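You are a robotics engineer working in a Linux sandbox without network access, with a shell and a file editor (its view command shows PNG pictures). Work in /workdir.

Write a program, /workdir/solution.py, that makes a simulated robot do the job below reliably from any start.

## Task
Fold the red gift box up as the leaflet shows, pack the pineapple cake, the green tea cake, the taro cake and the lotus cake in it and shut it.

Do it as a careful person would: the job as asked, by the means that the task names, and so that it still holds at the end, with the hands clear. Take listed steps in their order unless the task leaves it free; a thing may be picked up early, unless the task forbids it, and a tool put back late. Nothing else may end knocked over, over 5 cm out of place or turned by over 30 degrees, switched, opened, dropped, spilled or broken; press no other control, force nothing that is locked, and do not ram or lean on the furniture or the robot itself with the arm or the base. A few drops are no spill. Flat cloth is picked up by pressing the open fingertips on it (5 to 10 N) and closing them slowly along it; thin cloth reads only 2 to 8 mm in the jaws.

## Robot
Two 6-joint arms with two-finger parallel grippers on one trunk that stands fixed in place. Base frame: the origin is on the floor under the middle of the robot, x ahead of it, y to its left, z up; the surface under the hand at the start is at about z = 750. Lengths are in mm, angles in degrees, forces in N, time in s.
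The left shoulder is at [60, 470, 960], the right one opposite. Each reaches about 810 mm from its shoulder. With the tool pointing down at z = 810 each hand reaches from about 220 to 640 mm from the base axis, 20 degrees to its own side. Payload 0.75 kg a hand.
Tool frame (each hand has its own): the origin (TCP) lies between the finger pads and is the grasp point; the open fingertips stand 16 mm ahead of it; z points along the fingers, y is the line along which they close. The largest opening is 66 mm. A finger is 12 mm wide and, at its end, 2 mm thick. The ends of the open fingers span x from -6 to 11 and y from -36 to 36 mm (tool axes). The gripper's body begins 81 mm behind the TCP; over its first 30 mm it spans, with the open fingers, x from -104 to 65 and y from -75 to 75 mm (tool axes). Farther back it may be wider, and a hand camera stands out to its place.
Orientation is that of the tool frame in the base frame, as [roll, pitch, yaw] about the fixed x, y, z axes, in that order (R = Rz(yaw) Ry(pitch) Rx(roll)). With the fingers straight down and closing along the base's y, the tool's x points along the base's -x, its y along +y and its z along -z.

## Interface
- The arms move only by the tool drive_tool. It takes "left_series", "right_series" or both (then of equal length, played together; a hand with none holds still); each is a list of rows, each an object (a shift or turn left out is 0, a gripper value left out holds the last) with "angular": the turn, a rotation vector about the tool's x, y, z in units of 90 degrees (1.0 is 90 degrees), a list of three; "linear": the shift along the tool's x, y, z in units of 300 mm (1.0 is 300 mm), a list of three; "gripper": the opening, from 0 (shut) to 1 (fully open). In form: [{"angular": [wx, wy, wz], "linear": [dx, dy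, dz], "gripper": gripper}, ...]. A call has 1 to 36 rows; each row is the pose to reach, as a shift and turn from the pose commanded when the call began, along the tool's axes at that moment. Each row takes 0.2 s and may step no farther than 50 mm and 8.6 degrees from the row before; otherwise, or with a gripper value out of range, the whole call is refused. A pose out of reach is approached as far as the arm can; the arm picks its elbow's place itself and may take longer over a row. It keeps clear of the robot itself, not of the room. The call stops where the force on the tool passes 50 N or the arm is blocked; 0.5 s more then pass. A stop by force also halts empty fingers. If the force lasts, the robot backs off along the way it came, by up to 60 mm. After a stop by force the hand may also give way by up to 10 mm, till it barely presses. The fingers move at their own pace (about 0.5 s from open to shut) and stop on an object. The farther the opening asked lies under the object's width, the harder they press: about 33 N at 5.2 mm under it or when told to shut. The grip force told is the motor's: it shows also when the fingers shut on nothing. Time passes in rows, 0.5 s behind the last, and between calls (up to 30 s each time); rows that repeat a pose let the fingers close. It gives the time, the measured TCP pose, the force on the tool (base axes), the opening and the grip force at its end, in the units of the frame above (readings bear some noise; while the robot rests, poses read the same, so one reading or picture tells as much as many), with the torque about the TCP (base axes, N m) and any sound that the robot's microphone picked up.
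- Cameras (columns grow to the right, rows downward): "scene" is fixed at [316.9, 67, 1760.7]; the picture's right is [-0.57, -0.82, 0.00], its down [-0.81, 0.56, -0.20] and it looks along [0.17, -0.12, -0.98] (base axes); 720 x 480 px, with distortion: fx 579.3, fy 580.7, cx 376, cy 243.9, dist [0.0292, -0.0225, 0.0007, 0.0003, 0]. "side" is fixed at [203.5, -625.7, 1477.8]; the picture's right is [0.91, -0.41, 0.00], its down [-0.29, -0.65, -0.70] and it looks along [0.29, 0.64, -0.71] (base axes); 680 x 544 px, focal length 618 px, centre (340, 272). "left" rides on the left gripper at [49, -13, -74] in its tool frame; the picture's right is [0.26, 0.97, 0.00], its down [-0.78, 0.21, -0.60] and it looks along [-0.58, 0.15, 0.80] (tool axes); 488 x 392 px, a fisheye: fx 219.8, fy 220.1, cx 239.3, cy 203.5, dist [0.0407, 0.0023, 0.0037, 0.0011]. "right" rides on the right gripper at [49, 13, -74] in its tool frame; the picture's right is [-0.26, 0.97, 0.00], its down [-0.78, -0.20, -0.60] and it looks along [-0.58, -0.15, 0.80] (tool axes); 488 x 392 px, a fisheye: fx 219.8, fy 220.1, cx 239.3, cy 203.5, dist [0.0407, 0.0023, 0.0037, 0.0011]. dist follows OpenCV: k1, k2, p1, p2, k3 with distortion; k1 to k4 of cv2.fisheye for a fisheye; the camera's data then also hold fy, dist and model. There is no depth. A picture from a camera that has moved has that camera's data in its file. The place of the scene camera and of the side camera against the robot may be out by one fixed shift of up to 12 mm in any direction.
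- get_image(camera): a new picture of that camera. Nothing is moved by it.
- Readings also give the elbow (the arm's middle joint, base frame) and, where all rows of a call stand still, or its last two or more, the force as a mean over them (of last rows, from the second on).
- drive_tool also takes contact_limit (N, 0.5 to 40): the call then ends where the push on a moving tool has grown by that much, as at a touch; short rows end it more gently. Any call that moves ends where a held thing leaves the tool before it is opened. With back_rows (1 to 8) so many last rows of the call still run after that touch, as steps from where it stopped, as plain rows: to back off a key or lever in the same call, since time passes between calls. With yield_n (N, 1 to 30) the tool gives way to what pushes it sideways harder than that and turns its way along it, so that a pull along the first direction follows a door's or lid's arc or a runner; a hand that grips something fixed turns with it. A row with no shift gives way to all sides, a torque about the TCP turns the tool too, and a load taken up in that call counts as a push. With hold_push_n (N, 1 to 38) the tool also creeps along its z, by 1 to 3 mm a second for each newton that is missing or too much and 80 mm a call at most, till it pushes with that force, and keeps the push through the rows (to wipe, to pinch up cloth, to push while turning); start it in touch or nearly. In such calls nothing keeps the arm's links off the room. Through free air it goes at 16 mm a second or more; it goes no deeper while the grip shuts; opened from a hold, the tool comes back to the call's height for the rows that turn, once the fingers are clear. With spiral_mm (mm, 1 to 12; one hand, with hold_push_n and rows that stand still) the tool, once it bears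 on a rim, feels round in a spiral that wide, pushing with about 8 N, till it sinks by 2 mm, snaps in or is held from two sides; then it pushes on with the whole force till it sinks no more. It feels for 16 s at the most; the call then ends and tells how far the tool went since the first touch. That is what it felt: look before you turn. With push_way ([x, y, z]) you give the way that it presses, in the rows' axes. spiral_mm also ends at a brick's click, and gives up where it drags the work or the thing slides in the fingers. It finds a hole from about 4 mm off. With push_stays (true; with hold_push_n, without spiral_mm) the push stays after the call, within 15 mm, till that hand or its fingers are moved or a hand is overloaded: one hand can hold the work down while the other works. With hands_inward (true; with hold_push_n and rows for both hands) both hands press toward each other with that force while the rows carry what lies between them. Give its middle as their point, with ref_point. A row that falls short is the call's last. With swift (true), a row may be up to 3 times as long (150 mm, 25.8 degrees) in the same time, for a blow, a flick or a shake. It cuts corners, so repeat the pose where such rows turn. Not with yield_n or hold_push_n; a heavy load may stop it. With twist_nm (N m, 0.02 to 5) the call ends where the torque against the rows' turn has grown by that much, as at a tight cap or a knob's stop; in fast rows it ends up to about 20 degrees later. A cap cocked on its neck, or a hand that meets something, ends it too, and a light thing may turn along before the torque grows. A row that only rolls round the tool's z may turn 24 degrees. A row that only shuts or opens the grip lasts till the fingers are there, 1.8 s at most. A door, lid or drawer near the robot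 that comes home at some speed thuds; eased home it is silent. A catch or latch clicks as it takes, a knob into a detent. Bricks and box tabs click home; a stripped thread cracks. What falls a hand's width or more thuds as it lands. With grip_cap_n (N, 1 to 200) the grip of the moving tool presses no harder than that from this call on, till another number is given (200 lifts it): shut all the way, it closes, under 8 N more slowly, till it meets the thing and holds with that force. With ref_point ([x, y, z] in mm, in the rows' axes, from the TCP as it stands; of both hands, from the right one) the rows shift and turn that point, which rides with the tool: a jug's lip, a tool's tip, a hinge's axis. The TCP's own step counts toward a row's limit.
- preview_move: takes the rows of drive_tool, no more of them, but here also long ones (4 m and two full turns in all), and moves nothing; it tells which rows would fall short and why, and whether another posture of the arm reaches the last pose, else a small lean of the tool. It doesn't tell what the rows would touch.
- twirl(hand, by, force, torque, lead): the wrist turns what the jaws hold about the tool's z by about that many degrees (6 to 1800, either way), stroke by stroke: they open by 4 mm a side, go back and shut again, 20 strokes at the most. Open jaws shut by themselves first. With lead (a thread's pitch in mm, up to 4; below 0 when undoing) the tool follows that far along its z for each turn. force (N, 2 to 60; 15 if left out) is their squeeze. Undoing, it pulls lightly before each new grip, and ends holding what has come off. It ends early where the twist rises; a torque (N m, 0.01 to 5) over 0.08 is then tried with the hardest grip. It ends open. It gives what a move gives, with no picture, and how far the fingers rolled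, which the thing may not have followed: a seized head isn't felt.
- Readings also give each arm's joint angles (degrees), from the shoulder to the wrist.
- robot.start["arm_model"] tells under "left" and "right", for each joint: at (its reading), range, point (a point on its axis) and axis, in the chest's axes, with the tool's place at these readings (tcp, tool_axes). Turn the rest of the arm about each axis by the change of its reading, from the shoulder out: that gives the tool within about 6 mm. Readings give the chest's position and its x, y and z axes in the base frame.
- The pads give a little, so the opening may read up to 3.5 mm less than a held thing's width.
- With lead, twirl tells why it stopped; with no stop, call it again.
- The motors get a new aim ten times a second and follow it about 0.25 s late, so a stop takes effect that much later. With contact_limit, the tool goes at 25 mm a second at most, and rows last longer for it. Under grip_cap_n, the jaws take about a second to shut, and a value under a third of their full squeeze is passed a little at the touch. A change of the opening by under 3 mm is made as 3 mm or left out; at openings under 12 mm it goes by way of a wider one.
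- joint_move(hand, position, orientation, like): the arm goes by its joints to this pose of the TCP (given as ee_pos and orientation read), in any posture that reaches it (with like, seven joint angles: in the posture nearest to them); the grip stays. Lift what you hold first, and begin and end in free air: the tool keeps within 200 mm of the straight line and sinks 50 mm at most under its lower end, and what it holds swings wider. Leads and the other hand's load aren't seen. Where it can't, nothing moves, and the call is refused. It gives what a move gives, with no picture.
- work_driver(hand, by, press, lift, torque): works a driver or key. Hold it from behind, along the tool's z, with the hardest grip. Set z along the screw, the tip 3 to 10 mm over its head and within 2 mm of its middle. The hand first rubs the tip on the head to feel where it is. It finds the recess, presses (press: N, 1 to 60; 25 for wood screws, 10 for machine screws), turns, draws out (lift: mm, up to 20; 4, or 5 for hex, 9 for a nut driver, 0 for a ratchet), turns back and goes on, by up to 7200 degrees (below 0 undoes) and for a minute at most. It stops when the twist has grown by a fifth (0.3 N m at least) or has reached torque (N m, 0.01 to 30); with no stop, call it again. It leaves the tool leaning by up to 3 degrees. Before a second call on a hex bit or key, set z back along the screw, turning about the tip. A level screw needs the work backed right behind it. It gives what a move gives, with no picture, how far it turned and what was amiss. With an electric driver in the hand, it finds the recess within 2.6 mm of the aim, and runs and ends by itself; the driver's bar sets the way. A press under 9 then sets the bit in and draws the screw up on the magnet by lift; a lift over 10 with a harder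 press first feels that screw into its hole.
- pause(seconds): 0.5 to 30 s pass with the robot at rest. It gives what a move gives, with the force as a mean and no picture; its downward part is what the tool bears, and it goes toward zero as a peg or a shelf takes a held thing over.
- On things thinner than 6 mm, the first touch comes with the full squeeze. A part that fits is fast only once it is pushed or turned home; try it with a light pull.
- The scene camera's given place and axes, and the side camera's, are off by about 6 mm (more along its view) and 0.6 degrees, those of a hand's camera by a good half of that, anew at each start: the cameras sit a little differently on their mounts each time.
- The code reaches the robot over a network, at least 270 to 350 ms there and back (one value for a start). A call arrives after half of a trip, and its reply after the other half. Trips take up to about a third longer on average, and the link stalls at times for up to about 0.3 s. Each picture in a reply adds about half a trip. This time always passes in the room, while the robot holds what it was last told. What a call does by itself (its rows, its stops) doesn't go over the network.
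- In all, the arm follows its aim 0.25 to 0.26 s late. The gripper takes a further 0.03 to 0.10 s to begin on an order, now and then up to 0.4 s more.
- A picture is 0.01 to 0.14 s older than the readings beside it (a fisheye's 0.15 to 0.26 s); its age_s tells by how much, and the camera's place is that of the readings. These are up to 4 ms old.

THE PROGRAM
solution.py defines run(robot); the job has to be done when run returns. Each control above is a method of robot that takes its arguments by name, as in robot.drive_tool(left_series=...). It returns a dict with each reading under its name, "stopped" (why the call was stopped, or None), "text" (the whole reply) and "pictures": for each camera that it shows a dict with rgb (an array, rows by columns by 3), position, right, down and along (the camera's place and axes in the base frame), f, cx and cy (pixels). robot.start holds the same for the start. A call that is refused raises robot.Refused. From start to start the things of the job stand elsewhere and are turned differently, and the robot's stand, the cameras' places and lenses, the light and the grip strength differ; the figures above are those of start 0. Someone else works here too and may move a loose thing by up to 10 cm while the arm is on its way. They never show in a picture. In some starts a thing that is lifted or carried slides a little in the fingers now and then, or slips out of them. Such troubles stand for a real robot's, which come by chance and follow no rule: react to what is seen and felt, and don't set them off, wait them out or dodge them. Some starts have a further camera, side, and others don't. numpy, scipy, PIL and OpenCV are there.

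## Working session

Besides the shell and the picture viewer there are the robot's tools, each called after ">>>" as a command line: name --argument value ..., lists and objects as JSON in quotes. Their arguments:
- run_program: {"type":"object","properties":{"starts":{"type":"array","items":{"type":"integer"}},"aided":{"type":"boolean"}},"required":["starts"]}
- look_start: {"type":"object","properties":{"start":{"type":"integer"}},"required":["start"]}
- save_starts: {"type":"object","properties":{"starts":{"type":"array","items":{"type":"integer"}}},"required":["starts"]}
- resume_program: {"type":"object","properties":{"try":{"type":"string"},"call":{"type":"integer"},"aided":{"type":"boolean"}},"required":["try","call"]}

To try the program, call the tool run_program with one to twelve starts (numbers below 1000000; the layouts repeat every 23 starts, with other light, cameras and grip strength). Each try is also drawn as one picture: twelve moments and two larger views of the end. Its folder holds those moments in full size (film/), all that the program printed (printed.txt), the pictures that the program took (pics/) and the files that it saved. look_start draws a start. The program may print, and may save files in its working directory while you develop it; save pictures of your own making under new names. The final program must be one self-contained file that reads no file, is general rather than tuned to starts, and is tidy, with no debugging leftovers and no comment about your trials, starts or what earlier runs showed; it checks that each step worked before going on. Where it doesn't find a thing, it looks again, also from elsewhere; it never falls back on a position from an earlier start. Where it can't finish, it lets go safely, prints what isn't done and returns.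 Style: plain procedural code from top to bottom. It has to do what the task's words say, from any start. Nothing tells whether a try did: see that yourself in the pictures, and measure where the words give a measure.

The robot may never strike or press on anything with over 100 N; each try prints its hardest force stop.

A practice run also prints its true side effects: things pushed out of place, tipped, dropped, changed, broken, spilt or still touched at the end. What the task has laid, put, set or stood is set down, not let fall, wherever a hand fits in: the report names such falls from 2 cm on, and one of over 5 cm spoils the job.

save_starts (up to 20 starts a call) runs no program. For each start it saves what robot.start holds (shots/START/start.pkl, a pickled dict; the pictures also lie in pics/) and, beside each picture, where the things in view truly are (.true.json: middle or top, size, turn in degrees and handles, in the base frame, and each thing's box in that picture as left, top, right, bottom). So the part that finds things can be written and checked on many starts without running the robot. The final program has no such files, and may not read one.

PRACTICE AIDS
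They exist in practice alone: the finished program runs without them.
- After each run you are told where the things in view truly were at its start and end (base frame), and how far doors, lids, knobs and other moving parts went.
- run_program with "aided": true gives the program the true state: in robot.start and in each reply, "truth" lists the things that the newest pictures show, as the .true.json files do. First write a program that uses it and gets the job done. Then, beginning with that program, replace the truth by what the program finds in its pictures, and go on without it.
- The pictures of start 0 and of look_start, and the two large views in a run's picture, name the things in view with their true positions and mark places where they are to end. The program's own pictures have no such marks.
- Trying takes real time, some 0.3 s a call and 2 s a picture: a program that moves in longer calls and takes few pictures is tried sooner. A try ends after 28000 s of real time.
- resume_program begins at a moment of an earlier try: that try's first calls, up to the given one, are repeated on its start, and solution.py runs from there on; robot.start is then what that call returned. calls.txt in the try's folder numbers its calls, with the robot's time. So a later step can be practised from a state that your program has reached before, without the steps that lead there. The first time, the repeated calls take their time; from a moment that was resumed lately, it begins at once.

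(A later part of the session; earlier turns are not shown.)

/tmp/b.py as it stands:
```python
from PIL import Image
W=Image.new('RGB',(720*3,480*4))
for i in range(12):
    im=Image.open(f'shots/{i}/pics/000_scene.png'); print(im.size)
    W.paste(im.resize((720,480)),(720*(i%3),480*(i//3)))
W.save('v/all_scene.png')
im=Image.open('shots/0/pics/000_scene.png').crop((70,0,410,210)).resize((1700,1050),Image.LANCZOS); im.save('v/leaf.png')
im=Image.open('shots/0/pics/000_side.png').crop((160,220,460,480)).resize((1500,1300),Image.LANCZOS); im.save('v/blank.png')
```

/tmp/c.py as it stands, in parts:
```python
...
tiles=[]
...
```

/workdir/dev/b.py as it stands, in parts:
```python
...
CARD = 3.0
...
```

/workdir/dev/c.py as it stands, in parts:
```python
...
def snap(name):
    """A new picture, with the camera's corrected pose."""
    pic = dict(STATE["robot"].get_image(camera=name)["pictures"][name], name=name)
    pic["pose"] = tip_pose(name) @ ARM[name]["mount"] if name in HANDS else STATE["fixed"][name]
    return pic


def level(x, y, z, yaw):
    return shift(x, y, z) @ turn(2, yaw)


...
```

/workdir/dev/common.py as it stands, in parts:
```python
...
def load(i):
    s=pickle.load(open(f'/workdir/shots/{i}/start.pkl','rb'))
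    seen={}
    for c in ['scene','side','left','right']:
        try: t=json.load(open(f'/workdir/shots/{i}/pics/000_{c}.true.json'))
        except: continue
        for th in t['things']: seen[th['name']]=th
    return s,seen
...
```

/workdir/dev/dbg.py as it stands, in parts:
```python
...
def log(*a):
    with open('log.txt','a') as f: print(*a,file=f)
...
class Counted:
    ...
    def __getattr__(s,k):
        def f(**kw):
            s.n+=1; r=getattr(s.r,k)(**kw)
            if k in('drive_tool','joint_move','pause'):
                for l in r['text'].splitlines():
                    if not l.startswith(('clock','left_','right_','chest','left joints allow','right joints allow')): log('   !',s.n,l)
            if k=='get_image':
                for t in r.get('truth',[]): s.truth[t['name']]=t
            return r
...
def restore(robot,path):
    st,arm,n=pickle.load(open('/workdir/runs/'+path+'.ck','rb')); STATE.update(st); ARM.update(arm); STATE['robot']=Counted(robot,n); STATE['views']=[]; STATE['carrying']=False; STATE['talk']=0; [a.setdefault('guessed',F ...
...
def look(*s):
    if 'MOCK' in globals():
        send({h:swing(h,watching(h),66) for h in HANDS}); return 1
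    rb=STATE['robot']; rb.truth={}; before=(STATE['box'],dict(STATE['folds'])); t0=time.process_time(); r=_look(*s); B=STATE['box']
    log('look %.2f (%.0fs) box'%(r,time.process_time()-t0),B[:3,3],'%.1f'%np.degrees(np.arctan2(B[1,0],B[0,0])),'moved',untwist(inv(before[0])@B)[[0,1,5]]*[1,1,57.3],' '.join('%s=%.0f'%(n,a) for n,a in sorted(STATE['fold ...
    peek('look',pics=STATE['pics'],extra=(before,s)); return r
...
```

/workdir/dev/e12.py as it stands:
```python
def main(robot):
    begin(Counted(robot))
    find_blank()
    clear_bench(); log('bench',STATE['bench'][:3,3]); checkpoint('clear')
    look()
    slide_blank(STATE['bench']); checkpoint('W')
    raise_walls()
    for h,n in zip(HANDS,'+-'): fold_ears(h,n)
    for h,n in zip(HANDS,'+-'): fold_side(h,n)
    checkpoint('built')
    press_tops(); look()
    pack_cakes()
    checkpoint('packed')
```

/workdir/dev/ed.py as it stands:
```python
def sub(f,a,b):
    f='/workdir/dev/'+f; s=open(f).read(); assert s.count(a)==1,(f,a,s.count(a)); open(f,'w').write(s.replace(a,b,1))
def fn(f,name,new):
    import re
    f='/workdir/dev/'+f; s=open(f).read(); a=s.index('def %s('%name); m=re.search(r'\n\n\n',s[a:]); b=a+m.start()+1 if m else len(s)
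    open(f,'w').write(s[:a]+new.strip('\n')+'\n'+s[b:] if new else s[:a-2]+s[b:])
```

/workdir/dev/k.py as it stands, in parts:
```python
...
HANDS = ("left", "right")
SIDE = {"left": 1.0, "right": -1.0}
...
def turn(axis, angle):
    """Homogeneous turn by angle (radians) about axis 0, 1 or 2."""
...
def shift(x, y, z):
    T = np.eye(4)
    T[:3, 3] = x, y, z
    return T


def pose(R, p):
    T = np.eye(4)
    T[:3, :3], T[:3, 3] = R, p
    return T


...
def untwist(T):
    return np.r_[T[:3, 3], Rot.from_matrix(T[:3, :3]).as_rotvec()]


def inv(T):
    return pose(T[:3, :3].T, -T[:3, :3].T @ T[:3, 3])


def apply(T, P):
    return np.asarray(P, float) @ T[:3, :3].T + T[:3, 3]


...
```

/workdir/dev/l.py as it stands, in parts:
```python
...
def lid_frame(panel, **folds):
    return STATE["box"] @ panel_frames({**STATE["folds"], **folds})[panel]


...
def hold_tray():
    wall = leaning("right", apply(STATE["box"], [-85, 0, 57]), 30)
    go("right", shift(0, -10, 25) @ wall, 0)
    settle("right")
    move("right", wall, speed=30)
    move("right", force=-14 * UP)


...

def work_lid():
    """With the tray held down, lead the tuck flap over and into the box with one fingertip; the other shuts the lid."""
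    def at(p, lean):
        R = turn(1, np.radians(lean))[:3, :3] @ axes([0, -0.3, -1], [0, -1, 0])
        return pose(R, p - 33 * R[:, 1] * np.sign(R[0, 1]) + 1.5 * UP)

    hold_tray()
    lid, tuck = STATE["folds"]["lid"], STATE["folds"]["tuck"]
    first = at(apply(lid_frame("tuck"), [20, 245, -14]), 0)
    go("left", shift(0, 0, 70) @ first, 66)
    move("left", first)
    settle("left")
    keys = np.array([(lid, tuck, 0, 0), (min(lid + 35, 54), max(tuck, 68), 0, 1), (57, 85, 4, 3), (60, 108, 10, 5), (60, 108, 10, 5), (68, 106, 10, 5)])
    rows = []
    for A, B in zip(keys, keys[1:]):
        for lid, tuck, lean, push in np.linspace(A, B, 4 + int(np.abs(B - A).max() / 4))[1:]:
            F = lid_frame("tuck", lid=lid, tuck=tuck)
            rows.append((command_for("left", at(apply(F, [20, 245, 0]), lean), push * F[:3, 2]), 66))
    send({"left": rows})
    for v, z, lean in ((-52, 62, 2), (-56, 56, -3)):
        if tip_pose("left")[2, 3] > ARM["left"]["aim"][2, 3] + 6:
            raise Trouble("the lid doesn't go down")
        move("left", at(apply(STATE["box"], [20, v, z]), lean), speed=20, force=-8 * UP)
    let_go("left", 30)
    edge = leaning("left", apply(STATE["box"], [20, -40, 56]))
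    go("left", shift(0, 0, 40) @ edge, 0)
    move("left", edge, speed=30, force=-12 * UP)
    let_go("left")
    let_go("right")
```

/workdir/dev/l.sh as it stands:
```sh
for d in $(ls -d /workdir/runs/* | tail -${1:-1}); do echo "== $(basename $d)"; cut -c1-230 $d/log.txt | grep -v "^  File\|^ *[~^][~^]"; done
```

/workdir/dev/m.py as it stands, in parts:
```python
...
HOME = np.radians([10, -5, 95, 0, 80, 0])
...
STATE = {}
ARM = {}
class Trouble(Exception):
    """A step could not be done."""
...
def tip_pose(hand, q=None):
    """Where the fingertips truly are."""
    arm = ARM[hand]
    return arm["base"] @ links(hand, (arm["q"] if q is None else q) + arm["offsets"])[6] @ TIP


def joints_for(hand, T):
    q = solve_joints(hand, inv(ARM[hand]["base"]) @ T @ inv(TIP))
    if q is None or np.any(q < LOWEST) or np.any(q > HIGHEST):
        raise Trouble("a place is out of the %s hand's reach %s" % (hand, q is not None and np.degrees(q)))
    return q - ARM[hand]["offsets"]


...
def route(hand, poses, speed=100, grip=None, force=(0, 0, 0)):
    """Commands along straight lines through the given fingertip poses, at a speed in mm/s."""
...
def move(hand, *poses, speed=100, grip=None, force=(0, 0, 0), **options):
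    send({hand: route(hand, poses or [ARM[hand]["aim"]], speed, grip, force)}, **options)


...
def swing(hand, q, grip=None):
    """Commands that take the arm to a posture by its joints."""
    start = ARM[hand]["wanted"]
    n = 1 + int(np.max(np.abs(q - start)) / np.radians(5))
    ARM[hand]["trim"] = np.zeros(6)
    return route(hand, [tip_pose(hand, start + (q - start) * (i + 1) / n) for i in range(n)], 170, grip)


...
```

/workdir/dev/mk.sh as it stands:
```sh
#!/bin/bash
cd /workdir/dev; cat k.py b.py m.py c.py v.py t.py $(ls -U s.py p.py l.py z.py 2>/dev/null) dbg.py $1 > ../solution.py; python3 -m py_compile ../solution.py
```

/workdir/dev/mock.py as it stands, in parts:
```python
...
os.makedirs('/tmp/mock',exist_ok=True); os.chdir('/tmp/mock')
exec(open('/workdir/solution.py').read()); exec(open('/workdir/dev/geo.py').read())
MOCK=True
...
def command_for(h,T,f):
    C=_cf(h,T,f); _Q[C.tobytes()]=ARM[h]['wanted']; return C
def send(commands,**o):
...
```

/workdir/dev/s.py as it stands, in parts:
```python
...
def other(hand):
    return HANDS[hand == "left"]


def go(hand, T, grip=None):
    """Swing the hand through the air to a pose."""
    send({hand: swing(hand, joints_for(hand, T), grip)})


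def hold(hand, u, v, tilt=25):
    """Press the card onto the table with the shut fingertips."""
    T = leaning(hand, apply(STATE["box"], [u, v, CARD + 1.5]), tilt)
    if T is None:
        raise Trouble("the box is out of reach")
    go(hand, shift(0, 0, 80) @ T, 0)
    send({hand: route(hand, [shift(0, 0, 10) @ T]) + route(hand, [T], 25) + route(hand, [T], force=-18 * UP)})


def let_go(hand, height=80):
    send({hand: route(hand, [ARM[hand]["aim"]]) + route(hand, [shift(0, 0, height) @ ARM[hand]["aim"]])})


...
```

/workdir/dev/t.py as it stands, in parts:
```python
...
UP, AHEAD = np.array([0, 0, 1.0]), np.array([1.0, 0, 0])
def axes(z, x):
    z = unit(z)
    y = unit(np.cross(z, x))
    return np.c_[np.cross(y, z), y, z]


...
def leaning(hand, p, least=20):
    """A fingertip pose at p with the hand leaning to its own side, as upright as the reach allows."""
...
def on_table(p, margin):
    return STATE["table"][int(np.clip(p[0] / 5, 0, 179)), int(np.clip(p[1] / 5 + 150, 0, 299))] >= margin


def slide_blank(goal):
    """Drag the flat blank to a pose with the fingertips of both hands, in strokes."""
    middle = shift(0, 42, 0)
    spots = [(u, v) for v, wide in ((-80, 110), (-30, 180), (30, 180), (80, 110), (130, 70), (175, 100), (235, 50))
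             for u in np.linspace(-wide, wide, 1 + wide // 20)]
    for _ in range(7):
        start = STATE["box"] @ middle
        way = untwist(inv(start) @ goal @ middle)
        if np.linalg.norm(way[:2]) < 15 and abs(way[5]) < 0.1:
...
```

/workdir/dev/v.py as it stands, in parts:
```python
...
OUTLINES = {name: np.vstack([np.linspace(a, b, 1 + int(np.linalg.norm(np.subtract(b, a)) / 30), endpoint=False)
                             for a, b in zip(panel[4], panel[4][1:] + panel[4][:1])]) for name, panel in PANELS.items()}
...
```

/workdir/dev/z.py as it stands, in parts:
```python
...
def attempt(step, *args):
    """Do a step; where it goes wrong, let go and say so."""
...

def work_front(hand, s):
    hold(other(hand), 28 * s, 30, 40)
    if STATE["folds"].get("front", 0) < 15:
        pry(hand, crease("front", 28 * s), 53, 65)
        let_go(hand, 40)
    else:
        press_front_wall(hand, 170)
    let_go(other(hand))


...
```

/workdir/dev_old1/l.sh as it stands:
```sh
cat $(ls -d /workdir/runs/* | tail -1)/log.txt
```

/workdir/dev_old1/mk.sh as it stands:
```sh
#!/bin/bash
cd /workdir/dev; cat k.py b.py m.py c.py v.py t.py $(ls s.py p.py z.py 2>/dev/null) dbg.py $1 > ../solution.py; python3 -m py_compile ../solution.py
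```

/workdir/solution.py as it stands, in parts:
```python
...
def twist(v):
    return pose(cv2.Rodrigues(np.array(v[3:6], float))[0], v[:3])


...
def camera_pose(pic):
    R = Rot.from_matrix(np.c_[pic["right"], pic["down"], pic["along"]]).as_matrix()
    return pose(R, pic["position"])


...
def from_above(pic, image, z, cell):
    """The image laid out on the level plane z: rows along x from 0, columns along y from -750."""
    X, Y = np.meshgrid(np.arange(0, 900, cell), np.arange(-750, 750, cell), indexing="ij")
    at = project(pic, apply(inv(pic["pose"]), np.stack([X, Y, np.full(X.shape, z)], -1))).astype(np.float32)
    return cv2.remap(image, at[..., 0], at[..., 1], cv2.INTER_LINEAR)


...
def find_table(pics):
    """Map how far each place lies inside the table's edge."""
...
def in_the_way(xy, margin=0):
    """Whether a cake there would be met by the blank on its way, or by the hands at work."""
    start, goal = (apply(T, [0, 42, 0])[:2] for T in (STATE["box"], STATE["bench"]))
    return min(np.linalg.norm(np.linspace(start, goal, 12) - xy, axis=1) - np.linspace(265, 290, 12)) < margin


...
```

View /workdir/v/m.png

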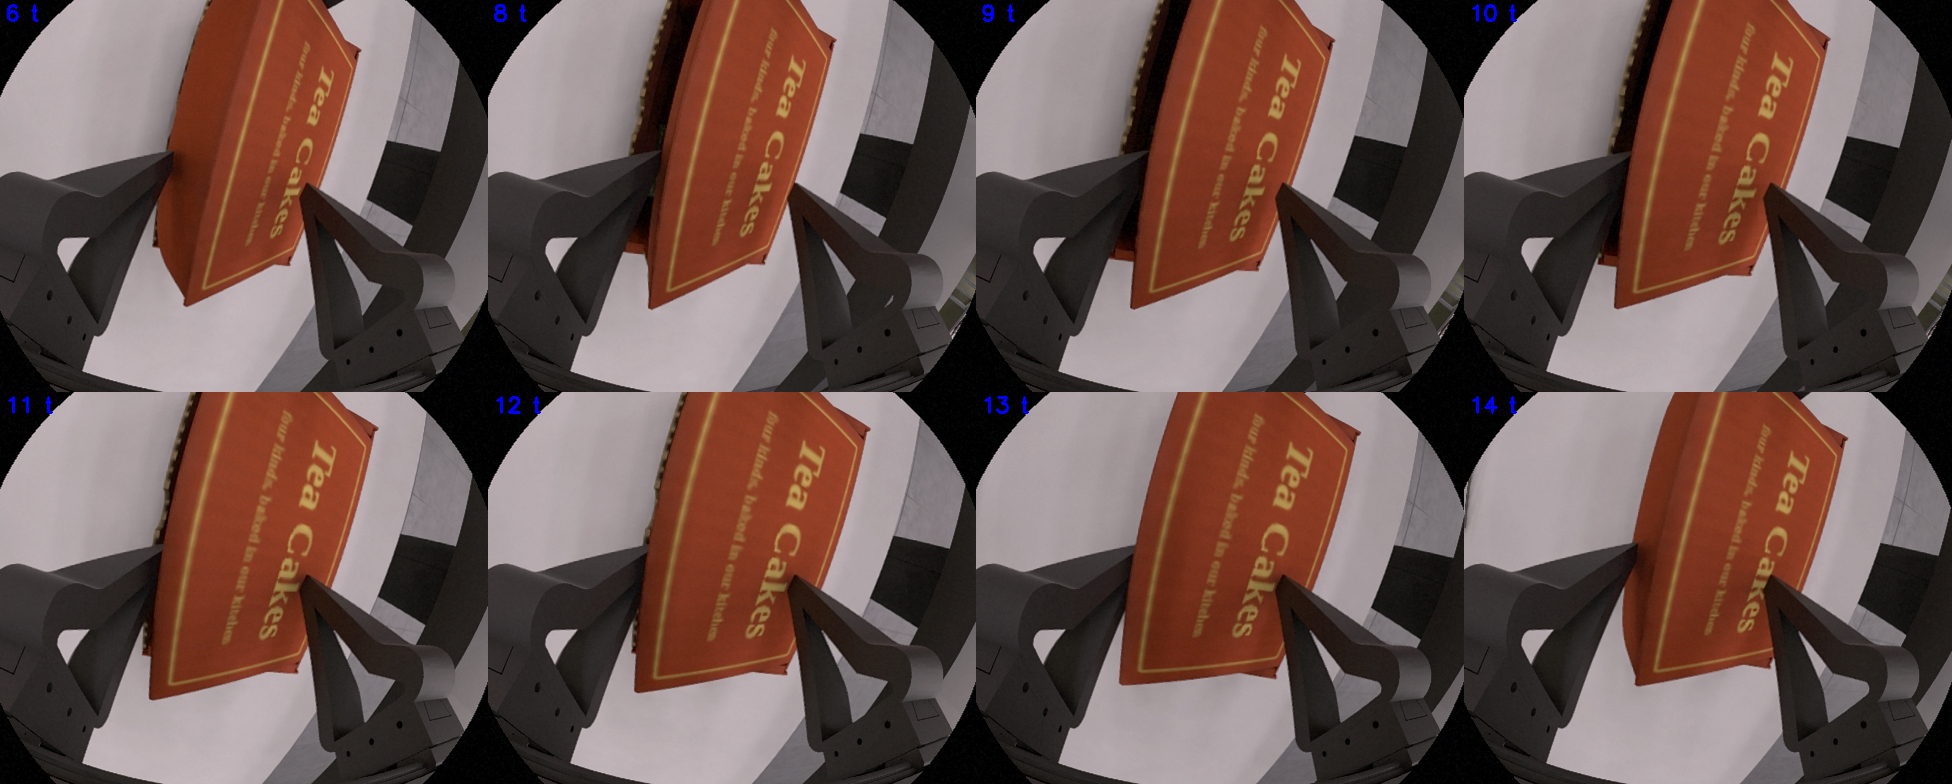

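```bash
cd /workdir/dev; python3 - <<'E'
from ed import *
fn('l.py','work_lid','''def lead_tuck():
    """Draw the lid down by its tuck flap with one fingertip, and lead that in behind the front wall."""
    def at(p, lean):
        R = turn(1, np.radians(lean))[:3, :3] @ axes([0, -0.4, -1], [0, -1, 0])
        return pose(R, p - 33 * R[:, 1] * np.sign(R[0, 1]) + 2 * UP)

    lid, tuck = STATE["folds"]["lid"], STATE["folds"]["tuck"]
    first = at(apply(lid_frame("tuck"), [0, 244, -14]), 0)
    go("left", shift(0, 0, 70) @ first, 66)
    move("left", first)
    settle("left")
    keys = np.array([(lid, tuck, 0, 0), (min(lid + 35, 54), max(tuck, 62), 0, 0), (57, 85, 6, 2), (60, 108, 14, 4), (60, 108, 14, 4), (76, 106, 19, 4)])
    rows = []
    for A, B in zip(keys, keys[1:]):
        for lid, tuck, lean, push in np.linspace(A, B, 4 + int(np.abs(B - A).max() / 4))[1:]:
            F = lid_frame("tuck", lid=lid, tuck=tuck)
            rows.append((command_for("left", at(apply(F, [0, 244, 0]), lean), push * (F[:3, 2] - 0.5 * UP)), 66))
    send({"left": rows})


def work_lid():
    """One hand holds the tray while the other tucks the lid in; then the first presses the lid down."""
    hold_tray()
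    lead_tuck()
    shut = leaning("right", apply(STATE["box"], [-45, -35, 56]), 30)
    let_go("right", 45)
    move("right", shift(0, 0, 45) @ shut, shift(0, 0, 14) @ shut, speed=50)
    move("left", ARM["left"]["aim"] @ shift(0, 0, -60), speed=40)
    for z in (7, 0):
        if tip_pose("right")[2, 3] > ARM["right"]["aim"][2, 3] + 11:
            raise Trouble("the lid doesn't go down")
        move("right", shift(0, 0, z) @ shut, speed=25, force=(z - 12) * UP)
    let_go("right")
''')
sub('l.py','force=-14 * UP','force=-18 * UP')
E
cat > e17.py <<'E'
def main(robot):
    restore(robot,'059_start6/tuck')
    global settle
    s0=settle
    def settle(h,*a):
        s0(h,*a)
        if h=='left': STATE.update(talk=7,cams=('left',))
    try: work_lid()
    finally: STATE['talk']=0
    STATE['folds'].update(lid=90,tuck=90)
    look('lid tuck')
E
./mk.sh e17.py; python3 mock.py | grep -v " at "
```

```text
mock ok
```

>>> resume_program --try "059_start6" --call 534 --aided true

```text
start 6: the program ran to its end; ended at 1103 s after 45 calls; force stops 0; side effects: none; picture: runs/061_start6/film.png
truly, at the start (base frame, mm): red gift box middle [400.0, -163.0, 755.0], turned -56.0 degrees; pineapple cake middle [513.0, 206.0, 764.0], turned 11.0 degrees; red gift box inside top [403.0, -161.0, 756.0], turned -56.0 degrees; green tea cake middle [588.0, 127.0, 764.0], turned -1.0 degrees; taro cake middle [369.0, -386.0, 764.0], turned -53.0 degrees; lotus cake middle [606.0, -351.0, 764.0], turned 29.0 degrees; red gift box left inner wall middle [302.0, -19.0, 755.0], turned to 0.0 degrees (shut 90.0, open 0.0); red gift box left wall top middle [318.0, -43.0, 755.0], turned to 0.0 degrees (shut 90.0, open 0.0); red gift box left back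 ear middle [404.0, -29.0, 755.0], turned to 0.0 degrees (shut 90.0, open 0.0); red gift box left outer wall middle [335.0, -68.0, 755.0], turned to -0.0 degrees (shut 90.0, open 0.0); red gift box left lid wing middle [479.0, 6.0, 755.0], turned to 0.0 degrees (shut 90.0, open 0.0); red gift box left front ear middle [273.0, -118.0, 755.0], turned to -0.0 degrees (shut 90.0, open 0.0); red gift box back wall middle [466.0, -118.0, 755.0], turned to -0.0 degrees (shut 90.0, open 0.0); red gift box front wall middle [333.0, -208.0, 755.0], turned to 0.0 degrees (shut 90.0, open 0.0); red gift box lid middle [532.0, -74.0, 755.0], turned to -0.0 degrees (shut 90.0, open 0.0); red gift box right front ear middle [395.0, -297.0, 755.0], turned to -0.0 degrees (shut 90.0, open 0.0)
truly, at the end (base frame, mm): red gift box right wall top middle [405.0, 93.0, 808.0], turned to 90.1 degrees (shut 90.0, open 0.0); red gift box left wall top middle [398.0, -77.0, 808.0], turned to 93.5 degrees (shut 90.0, open 0.0); red gift box right lid wing middle [405.0, 85.0, 789.0], turned to 88.7 degrees (shut 90.0, open 0.0); red gift box right outer wall middle [405.0, 97.0, 782.0], turned to 89.5 degrees (shut 90.0, open 0.0); red gift box right inner wall middle [405.0, 89.0, 782.0], turned to 89.2 degrees (shut 90.0, open 0.0); red gift box left lid wing middle [398.0, -69.0, 789.0], turned to 88.7 degrees (shut 90.0, open 0.0); red gift box left outer wall middle [398.0, -80.0, 782.0], turned to 89.5 degrees (shut 90.0, open 0.0); red gift box lid middle [400.0, 8.0, 808.0], turned to 89.6 degrees (shut 90.0, open 0.0); red gift box back wall middle [348.0, 10.0, 782.0], turned to 90.7 degrees (shut 90.0, open 0.0); red gift box tuck flap middle [452.0, 6.0, 784.0], turned to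 89.9 degrees (shut 90.0, open 0.0); red gift box front wall middle [456.0, 6.0, 781.0], turned to 89.5 degrees (shut 90.0, open 0.0); leaflet middle [810.0, -169.0, 886.0], turned -95.0 degrees
truly, parts that move: red gift box left inner wall turns from 90 (shut) to 0 (open) degrees: 0 at the start, 0 to 85.8 on the way, 85.8 at the end; red gift box left wall top turns from 90 (shut) to 0 (open) degrees: 0 at the start, 0 to 94.7 on the way, 93.5 at the end; red gift box left back ear turns from 90 (shut) to 0 (open) degrees: 0 at the start, 0 to 0 on the way, 0 at the end; red gift box left outer wall turns from 90 (shut) to 0 (open) degrees: -0 at the start, -0 to 90.5 on the way, 89.5 at the end; red gift box left lid wing turns from 90 (shut) to 0 (open) degrees: 0 at the start, 0 to 88.7 on the way, 88.7 at the end; red gift box left front ear turns from 90 (shut) to 0 (open) degrees: -0 at the start, -0 to 89.5 on the way, 89.5 at the end; red gift box back wall turns from 90 (shut) to 0 (open) degrees: -0 at the start, -0 to 90.7 on the way, 90.7 at the end; red gift box front wall turns from 90 (shut) to 0 (open) degrees: 0 at the start, 0 to 89.5 on the way, 89.5 at the end
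```

```bash
cd /workdir; dev/l.sh | cut -c1-200| sed 's/aim.*F/F/' | tail -n +2 | paste - - | head -40
```

```text
    l at [ -1.1  76.8 183.7] F [3.7 3.4 0. ] w 65.9	#0 t: back=90 front=90 inner-=86 lid=-8 outer-=90 top+=90 top-=94 tuck=58 wing+=85 wing-=85 | box 422 9 755 90 t0
    l at [ -6.5  33.3 177.1] F [ 9.8 10.7 11.4] w 64.8	#1 t: lid=3 tuck=61 | box 437 2 755 85 t0
    l at [ -3.7  -4.7 129.5] F [1.5 3.9 2.4] w 65.9	#2 t: lid=29 tuck=100 | box 434 8 755 83 t0
    l at [ -1.  -16.8  94. ] F [3.1 2.9 1.2] w 65.9	#3 t: fear-=90 lid=52 tuck=106 wing+=88 wing-=88 | box 428 11 755 86 t0
    l at [-0.6 -9.9 88.4] F [4.5 2.1 2.7] w 65.9	#4 t: lid=57 tuck=123 | box 428 11 755 86 t0
    l at [ -0.9 -12.9  70.4] F [4.7 2.8 2.6] w 65.9	#5 t: lid=70 | box 427 11 755 86 t0
    l at [ -0.6 -13.4  63.5] F [5.2 2.4 2.8] w 65.9	#6 t: lid=75 | box 427 11 755 87 t0
    r at [-85.    1.6 102.5] F [ 0.4 -0.3 -3.7] w 0.0	#7 t: lid=70 tuck=101 | box 406 7 755 89 t0
    r at [-45.6 -34.7  89.5] F [-1.7  1.   2.1] w 0.0	#8 t: inner+=89 lid=73 | box 405 7 755 90 t0
    r at [-45.4 -35.4  71.9] F [ 0.1 -1.2  3.2] w 0.0	#9 t: lid=82 tuck=96 | box 403 8 755 89 t0
    l at [ 21.1 -32.7 108. ] F [-1.  -1.9 -2.4] w 65.9	#10 t:  | box 403 8 755 89 t0
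    l at [ 24.  -34.6 114.7] F [-0.9 -1.5 -2.9] w 65.9	#11 t:  | box 403 8 755 89 t0
    r at [-47.1 -33.1  58.3] F [ 1.4 -1.   3.1] w 0.0	#12 t: lid=90 tuck=90 | box 400 7 755 88 t0
    r at [-46.2 -33.9  55.8] F [-2.7  2.5 17. ] w 0.0	#13 t:  | box 401 8 755 88 t0
    r at [-44.3 -34.5 135.2] F [ 1.1 -1.3 -4.1] w 0.0	#14 t: outer+=90 | box 401 8 755 88 t0
    r at [-44.1 -34.5 138.3] F [ 0.4 -1.2 -3.6] w 0.0	#15 t:  | box 401 8 755 88 t0
look 0.61 (1s) box [406.1   5.4 753. ] 87.5 moved [-0.  19.9 -2. ] back=91 bear+=81 bear-=85 fear+=81 fear-=85 front=91 inner+=85 inner-=90 lid=84 outer+=90 outer-=92 top+=90 top-=90 tuck=86 wing+=86 	#16 look:  | box 401 8 755 88 t0
CHECKPOINT end call 579	
```

```bash
cd /workdir/dev
python3 - <<'E'
from ed import *
sub('l.py','[-85, 0, 57]), 30)','[-86, 0, 57]), 45)')
sub('l.py','[-45, -35, 56]','[-45, -15, 55]')
E
grep -h "CHECKP" ../runs/056_start13/log.txt ../runs/056_start2/log.txt; grep -A30 "CHECKPOINT clear" ../runs/056_start13/log.txt | grep "^#" | cut -c1-100;  grep -A30 "CHECKPOINT clear" ../runs/056_start2/log.txt | grep "^#" | cut -c1-100; grep -A10 "CHECKPOINT clear" ../runs/056_start9/log.txt | grep "^look" | cut -c1-100;  grep -A10 "CHECKPOINT clear" ../runs/056_start6/log.txt | grep "^look" | cut -c1-100
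```

```text
CHECKPOINT clear call 82
CHECKPOINT end call 165
CHECKPOINT clear call 65
CHECKPOINT end call 148
#0 look:  | box 399 -41 743 28 t0
#1 look:  | box 397 -41 743 27 t0
#2 look:  | box 396 -40 743 26 t0
#3 look:  | box 394 -40 743 26 t0
#4 look:  | box 392 -39 743 25 t0
#5 look:  | box 391 -39 743 24 t0
#6 look:  | box 389 -39 743 24 t0
#7 look:  | box 388 -38 743 24 t0
#0 look:  | box 396 18 743 -35 t0
#1 look:  | box 388 -6 743 -29 t0
#2 look:  | box 382 -11 743 -24 t0
#3 look:  | box 370 -26 743 -19 t0
#4 look:  | box 364 -28 743 -15 t0
#5 look:  | box 362 -27 743 -14 t0
#6 look:  | box 360 -27 743 -12 t0
#7 look:  | box 357 -27 743 -10 t0
look 0.86 (0s) box [336.7 115.5 738.7] -70.0 moved [ 0.2 -0.2  0. ] 
look 0.89 (0s) box [345.8 -24.  738.7] -3.7 moved [-4.2  6.  -3.7] 
look 0.89 (0s) box [348.7 -23.6 738.7] -3.5 moved [2.9 0.6 0.2] front=3
look 0.89 (0s) box [350.6 -20.7 738.7] -3.2 moved [1.7 3.  0.3] front=28
look 0.85 (0s) box [ 404.3 -165.8  753. ] -56.1 moved [-0.3 -0.1 -0.1] 
look 0.84 (0s) box [352.  -27.7 753. ] -1.8 moved [ 2.   2.3 -1.8] 
look 0.84 (0s) box [355.4 -26.6 753. ] -1.3 moved [3.3 1.2 0.5] front=24
look 0.83 (0s) box [357.8 -24.5 753. ] -0.8 moved [2.4 2.1 0.5] fear+=-38 fear-=-33 front=86
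```

```bash
cd /workdir/dev; cat > e18.py <<'E'
def main(robot):
    restore(robot,'056_start13/clear')
    h='left'; k=0
    for name,tilt,x,grip,F in (('cur',20,-AHEAD,0,8),('cur20N',20,-AHEAD,0,20),('vert',2,-AHEAD,0,8),('abouty',20,[0,1,0],0,8),('abouty20N',20,[0,1,0],0,20),('aboutyopen',20,[0,1,0],40,8),('abouty-',20,[0,-1,0],0,8),('curopen',12,-AHEAD,40,8),('cur45',45,-AHEAD,0,8)):
      for d in (1,-1):
        p=apply(STATE['box'],[30,42,CARD+1])
        T=pose(axes([0,-np.tan(np.radians(tilt)),-1],x),p)
        try:
            go(h,shift(0,0,40)@T,grip); move(h,T,speed=50); move(h,force=-F*UP)
            move(h,shift(0,40*d,0)@T,speed=40,force=-F*UP); f=STATE['reply'][h+'_contact_force']
            let_go(h,40)
        except Trouble as e: log(name,e); continue
        b0=STATE['box']; STATE['robot'].truth={}; snap('scene'); t=STATE['robot'].truth['red gift box']
        STATE['box']=level(*t['centre'][:2],b0[2,3],np.radians(t['yaw']))
        log(name,d,(STATE['box']-b0)[:2,3],f)
E
./mk.sh e18.py
```

```text
(no output)
```

>>> resume_program --try "056_start13" --call 82 --aided true

```text
start 13: the program ran to its end; ended at 330 s after 104 calls; force stops 3, the hardest at 54 N; side effects: none; picture: runs/062_start13/film.png
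truly, at the start (base frame, mm): red gift box middle [399.0, -41.0, 743.0], turned 28.0 degrees; pineapple cake middle [561.0, 215.0, 753.0], turned -177.0 degrees; red gift box inside top [397.0, -38.0, 745.0], turned 28.0 degrees; green tea cake middle [367.0, 319.0, 753.0], turned -52.0 degrees; taro cake middle [366.0, -259.0, 753.0], turned -147.0 degrees; lotus cake middle [503.0, -405.0, 753.0], turned -41.0 degrees; red gift box left front ear middle [340.0, -161.0, 743.0], turned to -0.0 degrees (shut 90.0, open 0.0); red gift box front wall middle [436.0, -112.0, 743.0], turned to 0.0 degrees (shut 90.0, open 0.0); red gift box left outer wall middle [297.0, -94.0, 743.0], turned to -0.0 degrees (shut 90.0, open 0.0); red gift box lid middle [326.0, 100.0, 743.0], turned to -0.0 degrees (shut 90.0, open 0.0); red gift box tuck flap middle [291.0, 167.0, 743.0], turned to -0.0 degrees (shut 90.0, open 0.0); red gift box left wall top middle [271.0, -108.0, 743.0], turned to 0.0 degrees (shut 90.0, open 0.0); red gift box left inner wall middle [245.0, -122.0, 743.0], turned to 0.0 degrees (shut 90.0, open 0.0); red gift box right lid wing middle [410.0, 146.0, 743.0], turned to 0.0 degrees (shut 90.0, open 0.0); red gift box back wall middle [362.0, 30.0, 743.0], turned to -0.0 degrees (shut 90.0, open 0.0); red gift box left lid wing middle [240.0, 57.0, 743.0], turned to 0.0 degrees (shut 90.0, open 0.0)
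truly, at the end (base frame, mm): red gift box middle [396.0, -10.0, 743.0], turned 30.0 degrees; pineapple cake middle [342.0, 441.0, 753.0], turned -177.0 degrees; red gift box inside top [393.0, -7.0, 745.0], turned 30.0 degrees; green tea cake middle [367.0, 319.0, 753.0], turned -52.0 degrees; taro cake middle [346.0, -300.0, 753.0], turned -147.0 degrees; lotus cake middle [503.0, -405.0, 753.0], turned -41.0 degrees; red gift box back wall middle [355.0, 59.0, 743.0], turned to -0.0 degrees (shut 90.0, open 0.0); red gift box right outer wall middle [495.0, 48.0, 743.0], turned to 0.0 degrees (shut 90.0, open 0.0); red gift box front wall middle [436.0, -80.0, 743.0], turned to 0.0 degrees (shut 90.0, open 0.0); red gift box right back ear middle [449.0, 113.0, 743.0], turned to 0.1 degrees (shut 90.0, open 0.0); red gift box right wall top middle [521.0, 63.0, 743.0], turned to -0.0 degrees (shut 90.0, open 0.0); red gift box right front ear middle [529.0, -24.0, 743.0], turned to 0.0 degrees (shut 90.0, open 0.0); red gift box left outer wall middle [296.0, -69.0, 743.0], turned to 0.0 degrees (shut 90.0, open 0.0); red gift box left back ear middle [262.0, 3.0, 743.0], turned to 0.0 degrees (shut 90.0, open 0.0); red gift box lid middle [315.0, 127.0, 743.0], turned to 0.0 degrees (shut 90.0, open 0.0); red gift box right inner wall middle [546.0, 78.0, 743.0], turned to 0.0 degrees (shut 90.0, open 0.0)
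truly, parts that move: red gift box left front ear turns from 90 (shut) to 0 (open) degrees: -0 at the start, -0 to -0 on the way, 0 at the end; red gift box front wall turns from 90 (shut) to 0 (open) degrees: 0 at the start, 0 to 0 on the way, 0 at the end; red gift box left outer wall turns from 90 (shut) to 0 (open) degrees: -0 at the start, -0 to 0.1 on the way, 0 at the end; red gift box lid turns from 90 (shut) to 0 (open) degrees: -0 at the start, -0 to -0 on the way, 0 at the end; red gift box tuck flap turns from 90 (shut) to 0 (open) degrees: -0 at the start, -0 to -0 on the way, 0 at the end; red gift box left wall top turns from 90 (shut) to 0 (open) degrees: 0 at the start, 0 to 0 on the way, 0 at the end; red gift box left inner wall turns from 90 (shut) to 0 (open) degrees: 0 at the start, 0 to 0 on the way, 0 at the end; red gift box right lid wing turns from 90 (shut) to 0 (open) degrees: 0 at the start, 0 to 0 on the way, 0 at the end
```

```bash
cd /workdir; dev/l.sh | cut -c1-200| head -40
```

```text
== 062_start13
cur 1 [2.2 4.3] [3.6, -7.3, -0.5]
cur -1 [ 0. -1.] [-5.8, 13.3, 12.2]
cur20N 1 [0. 3.] [4.5, -10.4, 7.9]
   ! 105 stops so far: 1, the hardest at 50 N
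   ! 105 stopped in row 5 (left hand): the force on the tool passed its limit at 50 N (the readings are from after the stop); the commanded pose is now the measured one
cur20N stopped in row 5 (left hand): the force on the tool passed its limit at 50 N (the readings are from after the stop); the commanded pose is now the measured one
   ! 106 stops so far: 1, the hardest at 50 N
   ! 107 stops so far: 1, the hardest at 50 N
   ! 108 stops so far: 1, the hardest at 50 N
   ! 109 stops so far: 1, the hardest at 50 N
   ! 110 stops so far: 1, the hardest at 50 N
vert 1 [-1.  4.] [6.3, -9.5, 2.0]
   ! 112 stops so far: 1, the hardest at 50 N
   ! 113 stops so far: 1, the hardest at 50 N
   ! 114 stops so far: 1, the hardest at 50 N
vert a place is out of the left hand's reach [54.3 67.4 33.6  1.2 77.4 54.1]
   ! 115 stops so far: 1, the hardest at 50 N
   ! 116 stops so far: 1, the hardest at 50 N
   ! 117 stops so far: 1, the hardest at 50 N
   ! 118 stops so far: 1, the hardest at 50 N
   ! 119 stops so far: 1, the hardest at 50 N
   ! 120 stops so far: 1, the hardest at 50 N
abouty 1 [0. 4.] [3.8, -9.0, 3.6]
   ! 122 stops so far: 1, the hardest at 50 N
   ! 123 stops so far: 1, the hardest at 50 N
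   ! 124 stops so far: 1, the hardest at 50 N
   ! 125 stops so far: 2, the hardest at 54 N
   ! 125 stopped in row 4 (left hand): the force on the tool passed its limit at 54 N (the readings are from after the stop); the commanded pose is now the measured one
abouty stopped in row 4 (left hand): the force on the tool passed its limit at 54 N (the readings are from after the stop); the commanded pose is now the measured one
   ! 126 stops so far: 2, the hardest at 54 N
   ! 127 stops so far: 2, the hardest at 54 N
   ! 128 stops so far: 2, the hardest at 54 N
   ! 129 stops so far: 2, the hardest at 54 N
   ! 130 stops so far: 2, the hardest at 54 N
abouty20N 1 [-1.  2.] [4.4, -11.4, 11.1]
   ! 132 stops so far: 2, the hardest at 54 N
   ! 133 stops so far: 2, the hardest at 54 N
   ! 134 stops so far: 2, the hardest at 54 N
   ! 135 stops so far: 3, the hardest at 54 N
```

```bash
cd /workdir; sed -i "s/'left joints allow','right joints allow'/'left joints allow','right joints allow','stops so far'/" dev/dbg.py; dev/l.sh | grep -v "   !" | cut -c1-100| tail -9
```

```text
aboutyopen 1 [0. 4.] [3.8, -8.6, 3.1]
aboutyopen -1 [1. 0.] [-11.6, 19.6, 22.4]
abouty- 1 [-2.  6.] [4.0, -8.2, 3.1]
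abouty- -1 [ 1. -1.] [-9.4, 17.9, 20.9]
curopen 1 [-1.  3.] [4.4, -8.8, 4.0]
curopen -1 [0. 0.] [-13.0, 21.7, 26.8]
cur45 1 [0. 4.] [3.7, -7.2, 1.3]
cur45 -1 [0. 0.] [-8.2, 15.5, 20.2]
CHECKPOINT end call 186
```

```bash
cd /workdir/dev
cp t.py t_v1.py
python3 - <<'E'
from ed import *
fn('t.py','slide_blank','''MIDDLE = shift(0, 42, 0)


def make_pushes():
    """Strokes of a fingertip against the blank's edge: its track, and the shift and turn of the blank's middle.

    Places are complex numbers in the blank's own axes; each stroke has nine steps."""
    half = [(0 - 96j, 1j), (45 - 107j, 1j), (95 - 104j, 1j), (152 - 51j, 1j), (183 - 49j, 1j), (152 + 51j, -1j), (183 + 49j, -1j),
            (0 + 258j, -1j), (38 + 258j, -1j), (135 - 72j, -1), (135 + 72j, -1), (200 - 33j, -1), (200, -1), (200 + 33j, -1),
            (120 + 171j, -1), (72 + 223j, -1)]
    pushes = []
    for point, inward in half + [(-np.conj(point), -np.conj(inward)) for point, inward in half]:
        for slant, length in itertools.product((-0.3, 0.01, 0.3), (20, 35, 55, 80, 110, 150)):
            lever, way = point - 42j - 4 * inward, inward * np.exp(1j * slant)
            spin = (np.conj(lever) * way).imag / 115 ** 2
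            turns = np.exp(1j * spin * np.linspace(0, length, 9) / abs(way + 1j * spin * lever))
            shifts = way * (turns - 1) / (1j * spin)
            pushes.append([shifts + turns * lever - 9 * inward * (np.arange(9) == 0), shifts, turns])
    return np.transpose(pushes, (1, 0, 2))


PUSHES = make_pushes()
CORNERS = np.array([complex(u, v - 42) for outline in OUTLINES.values() for u, v in outline if np.hypot(u, v - 42) > 165])


def rate_pushes(place, facing, goal, farthest):
    """For each stroke from a pose of the blank: how far from the goal it ends, its hand, its track and its end."""
    track, middle, turns = place + facing * PUSHES[0], place + facing * PUSHES[1], facing * PUSHES[2]
    miss = np.hypot(np.abs(middle[:, -1] - complex(*goal[:2, 3])), 150 * np.angle(turns[:, -1] / complex(*goal[:2, 0])))
    free = on_table((track.real, track.imag), 15) & (track.real > 270) & (track.real < farthest + 150)
    free &= on_table((middle.real, middle.imag), 45) & (middle.real < farthest + 20)
    for top, _ in STATE["cakes"].values():
        cake = (complex(*top[:2, 3]) - middle[:, 2::2]) / turns[:, 2::2]
        free[:, 2::2] &= np.abs(cake[..., None] - CORNERS).min(2) > 45
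    ease = []
    for hand in HANDS:
        ray = track - complex(60, 470 * SIDE[hand])
        outward = np.diff(np.abs(ray)) / np.abs(np.diff(ray))
        ease.append(np.minimum(0.3 - outward.max(1), (670 - np.abs(ray).max(1)) / 200))
    miss[~free.all(1) | (np.max(ease, 0) < 0)] = np.inf
    return miss, np.argmax(ease, 0), track, middle[:, -1], turns[:, -1]


def push_blank(goal):
    """Push the flat blank by its edge toward a pose, with the stroke that leads nearest when one more follows."""
    start, goal = STATE["box"] @ MIDDLE, goal @ MIDDLE
    farthest = max(start[0, 3], goal[0, 3] + 15)
    miss, hands, tracks, places, facings = rate_pushes(complex(*start[:2, 3]), complex(*start[:2, 0]), goal, farthest)
    best = min(np.argsort(miss)[:60], key=lambda i: 0.6 * miss[i] + min(miss[i], rate_pushes(places[i], facings[i], goal, farthest)[0].min()))
    hand = HANDS[hands[best]]
    poses = [leaning(hand, [p.real, p.imag, start[2, 3] - 1]) for p in tracks[best]]
    if np.isinf(miss[best]) or any(T is None for T in poses):
        raise Trouble("the flat box is out of reach")
    send({hand: swing(hand, joints_for(hand, shift(0, 0, 40) @ poses[0]), 0), other(hand): swing(other(hand), HOME)})
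    send({hand: route(hand, poses[:1], 40) + route(hand, poses[:1], force=-2 * UP) + route(hand, poses, 60, force=-1.5 * UP)
          + route(hand, [shift(0, 0, 40) @ poses[-1]], 50)})
    STATE["box"] = level(places[best].real, places[best].imag, start[2, 3], np.angle(facings[best])) @ inv(MIDDLE)
''')
sub('t.py','''STATE["table"][int(np.clip(p[0] / 5, 0, 179)), int(np.clip(p[1] / 5 + 150, 0, 299))]''','''STATE["table"][np.clip(p[0] / 5, 0, 179).astype(int), np.clip(p[1] / 5 + 150, 0, 299).astype(int)]''')
sub('z.py','def work_front(','''def away(goal):
    """How far the box is from a pose."""
    return np.linalg.norm(untwist(inv(goal) @ STATE["box"]) * [1, 1, 1, 150, 150, 150])


def place_blank():
    for _ in range(16):
        if away(STATE["bench"]) < 22:
            return
        attempt(push_blank, STATE["bench"])
        look()
    raise Trouble("the flat box doesn't slide into place")


def work_front(''')
E
cat common.py; ls ../shots/0 ../shots/0/pics; python3 -c "
import json;d=json.load(open('/workdir/shots/0/pics/000_scene.true.json'));print([t for t in (d if isinstance(d,list) else d['things']) if 'leaf' in t['name']])"
```

```text
import pickle, json, numpy as np, cv2
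def load(i):
    s=pickle.load(open(f'/workdir/shots/{i}/start.pkl','rb'))
    seen={}
    for c in ['scene','side','left','right']:
        try: t=json.load(open(f'/workdir/shots/{i}/pics/000_{c}.true.json'))
        except: continue
        for th in t['things']: seen[th['name']]=th
    return s,seen
def project(p,P):
    d=np.asarray(P,float)-np.asarray(p['position'])
    x,y,z=d@np.asarray(p['right']),d@np.asarray(p['down']),d@np.asarray(p['along'])
    fy=p.get('fy',p['f']); k=p.get('dist')
    if p.get('model')=='fisheye':
        r=np.hypot(x,y)+1e-9; t=np.arctan2(r,z); t2=t*t
        td=t*(1+k[0]*t2+k[1]*t2**2+k[2]*t2**3+k[3]*t2**4); a,b=x/r*td,y/r*td
    else:
        a,b=x/z,y/z
        if k is not None:
            r2=a*a+b*b; g=1+k[0]*r2+k[1]*r2**2+k[4]*r2**3
            a,b=a*g+2*k[2]*a*b+k[3]*(r2+2*a*a), b*g+k[2]*(r2+2*b*b)+2*k[3]*a*b
    return np.stack([p['cx']+p['f']*a,p['cy']+fy*b],-1)
../shots/0:
pics
start.pkl

../shots/0/pics:
000_left.json
000_left.png
000_left.true.json
000_right.json
000_right.png
000_right.true.json
000_scene.json
000_scene.png
000_scene.true.json
000_side.json
000_side.png
000_side.true.json
[]
```

```bash
cd /workdir/dev; cat > an6.py <<'E'
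import common,os
exec(open('/workdir/solution.py').read())
rng=np.random.default_rng(0); tiles=[]
send=lambda *a,**k:0; swing=lambda *a,**k:[]; 
TR=[]
def route(h,poses,*a,**k):
    if len(poses)>3: TR.append((h,[T[:2,3] for T in poses]))
    return []
for i in range(23):
    s,T=common.load(i); b=T['red gift box']
    for h in HANDS: ARM[h]=dict(base=np.eye(4),offsets=np.zeros(6))
    STATE['box']=level(*b['centre'][:2],b['centre'][2]-1.5,np.radians(b['yaw']))
    pics=[dict(p,pose=camera_pose(p)) for n,p in s['pictures'].items()]; sc=dict(s['pictures']['scene']); sc['pose']=camera_pose(sc)
    find_table(pics+[sc])
    x = next(x for x in range(350, 600, 5) if on_table((x, 0), 65)); lid = np.sign(STATE["box"][1, 1])
    STATE["bench"] = level(x, -30 * lid, STATE["box"][2, 3], np.pi * (lid < 0))
    STATE['cakes']={n:(level(*t['centre'],0),0) for n,t in T.items() if 'cake' in n and not in_the_way(t['centre'][:2])}
    im=np.ascontiguousarray(from_above(sc,sc['rgb'],STATE['box'][2,3],3.0)); px=lambda p:(int(p[1]/3+250),int(p[0]/3))
    out=[round(away(STATE['bench']))]; TR.clear(); t0=time.time()
    try:
      while out[-1]>22 and len(out)<16:
        B=STATE['box']; push_blank(STATE['bench']); d=untwist(inv(B@MIDDLE)@STATE['box']@MIDDLE)
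        STATE['box']=B@MIDDLE@twist(d*(1+0.15*rng.normal(size=6)))@inv(MIDDLE); out.append(round(away(STATE['bench'])))
        for c in CORNERS: cv2.circle(im,px(apply(STATE['box']@MIDDLE,[c.real,c.imag,0])),1,(0,0,0),-1)
    except Trouble as e: out.append(str(e))
    for h,P in TR: cv2.polylines(im,[np.array([px(p) for p in P])],False,(0,255,0) if h=='left' else (0,0,255),2)
    print(i,b['centre'],b['yaw'],x,out,'%.1fs'%(time.time()-t0))
    im=np.ascontiguousarray(im[20:280,90:410]); cv2.putText(im,str(i),(5,20),0,.7,(255,255,0),2); tiles.append(im)
tiles.append(0*tiles[0])
cv2.imwrite('/workdir/v/m.png',np.vstack([np.hstack(tiles[k:k+6]) for k in range(0,24,6)])[...,::-1])
E
./mk.sh e12.py; python3 an6.py
```

```text
0 [452.0, -95.0, 751.0] 48.0 355 [172, 64, 11] 0.1s
1 [420.0, 152.0, 755.0] -68.0 350 [264, 163, 39, 6] 0.1s
2 [396.0, 18.0, 743.0] -35.0 350 [113, 33, 37, 25, 20] 0.4s
3 [425.0, 109.0, 748.0] 113.0 350 [206, 'the flat box is out of reach'] 0.0s
4 [414.0, -7.0, 755.0] 16.0 350 [80, 55, 32, 19] 0.3s
5 [327.0, 13.0, 754.0] -96.0 350 [222, 169, 192, 'the flat box is out of reach'] 0.2s
6 [400.0, -163.0, 755.0] -56.0 350 [204, 115, 95, 58, 'the flat box is out of reach'] 0.2s
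7 [411.0, 58.0, 753.0] -169.0 350 [73, 70, 35, 6] 0.2s
8 [376.0, -95.0, 750.0] -3.0 350 [70, 67, 17] 0.1s
9 [341.0, 117.0, 742.0] -70.0 350 [235, 'the flat box is out of reach'] 0.0s
10 [355.0, -42.0, 751.0] -85.0 350 [223, 150, 137, 70, 70, 71, 74, 81, 80, 81, 85, 90, 89, 95, 94, 98] 1.3s
11 [436.0, 163.0, 747.0] 92.0 350 [280, 194, 'the flat box is out of reach'] 0.1s
12 [402.0, 71.0, 747.0] -165.0 350 [77, 87, 16] 0.1s
13 [399.0, -41.0, 743.0] 28.0 350 [89, 33, 'the flat box is out of reach'] 0.2s
14 [379.0, -52.0, 752.0] -49.0 350 [133, 105, 92, 48, 59, 'the flat box is out of reach'] 0.4s
15 [284.0, -51.0, 746.0] -125.0 350 [178, 110, 31, 16] 0.3s
16 [389.0, 74.0, 755.0] -69.0 355 [211, 119, 25, 18] 0.2s
17 [398.0, -68.0, 746.0] -11.0 350 [68, 59, 14] 0.1s
18 [437.0, -1.0, 752.0] 57.0 350 [175, 76, 65, 44, 50, 40, 32, 41, 36, 25, 26, 'the flat box is out of reach'] 0.7s
19 [295.0, -14.0, 749.0] -82.0 350 [222, 'the flat box is out of reach'] 0.0s
20 [533.0, -2.0, 757.0] 87.0 380 [276, 166, 60, 42, 54, 'the flat box is out of reach'] 0.4s
21 [356.0, 37.0, 748.0] -89.0 350 [243, 'the flat box is out of reach'] 0.0s
22 [432.0, 128.0, 745.0] -70.0 350 [255, 128, 41, 11] 0.3s
```

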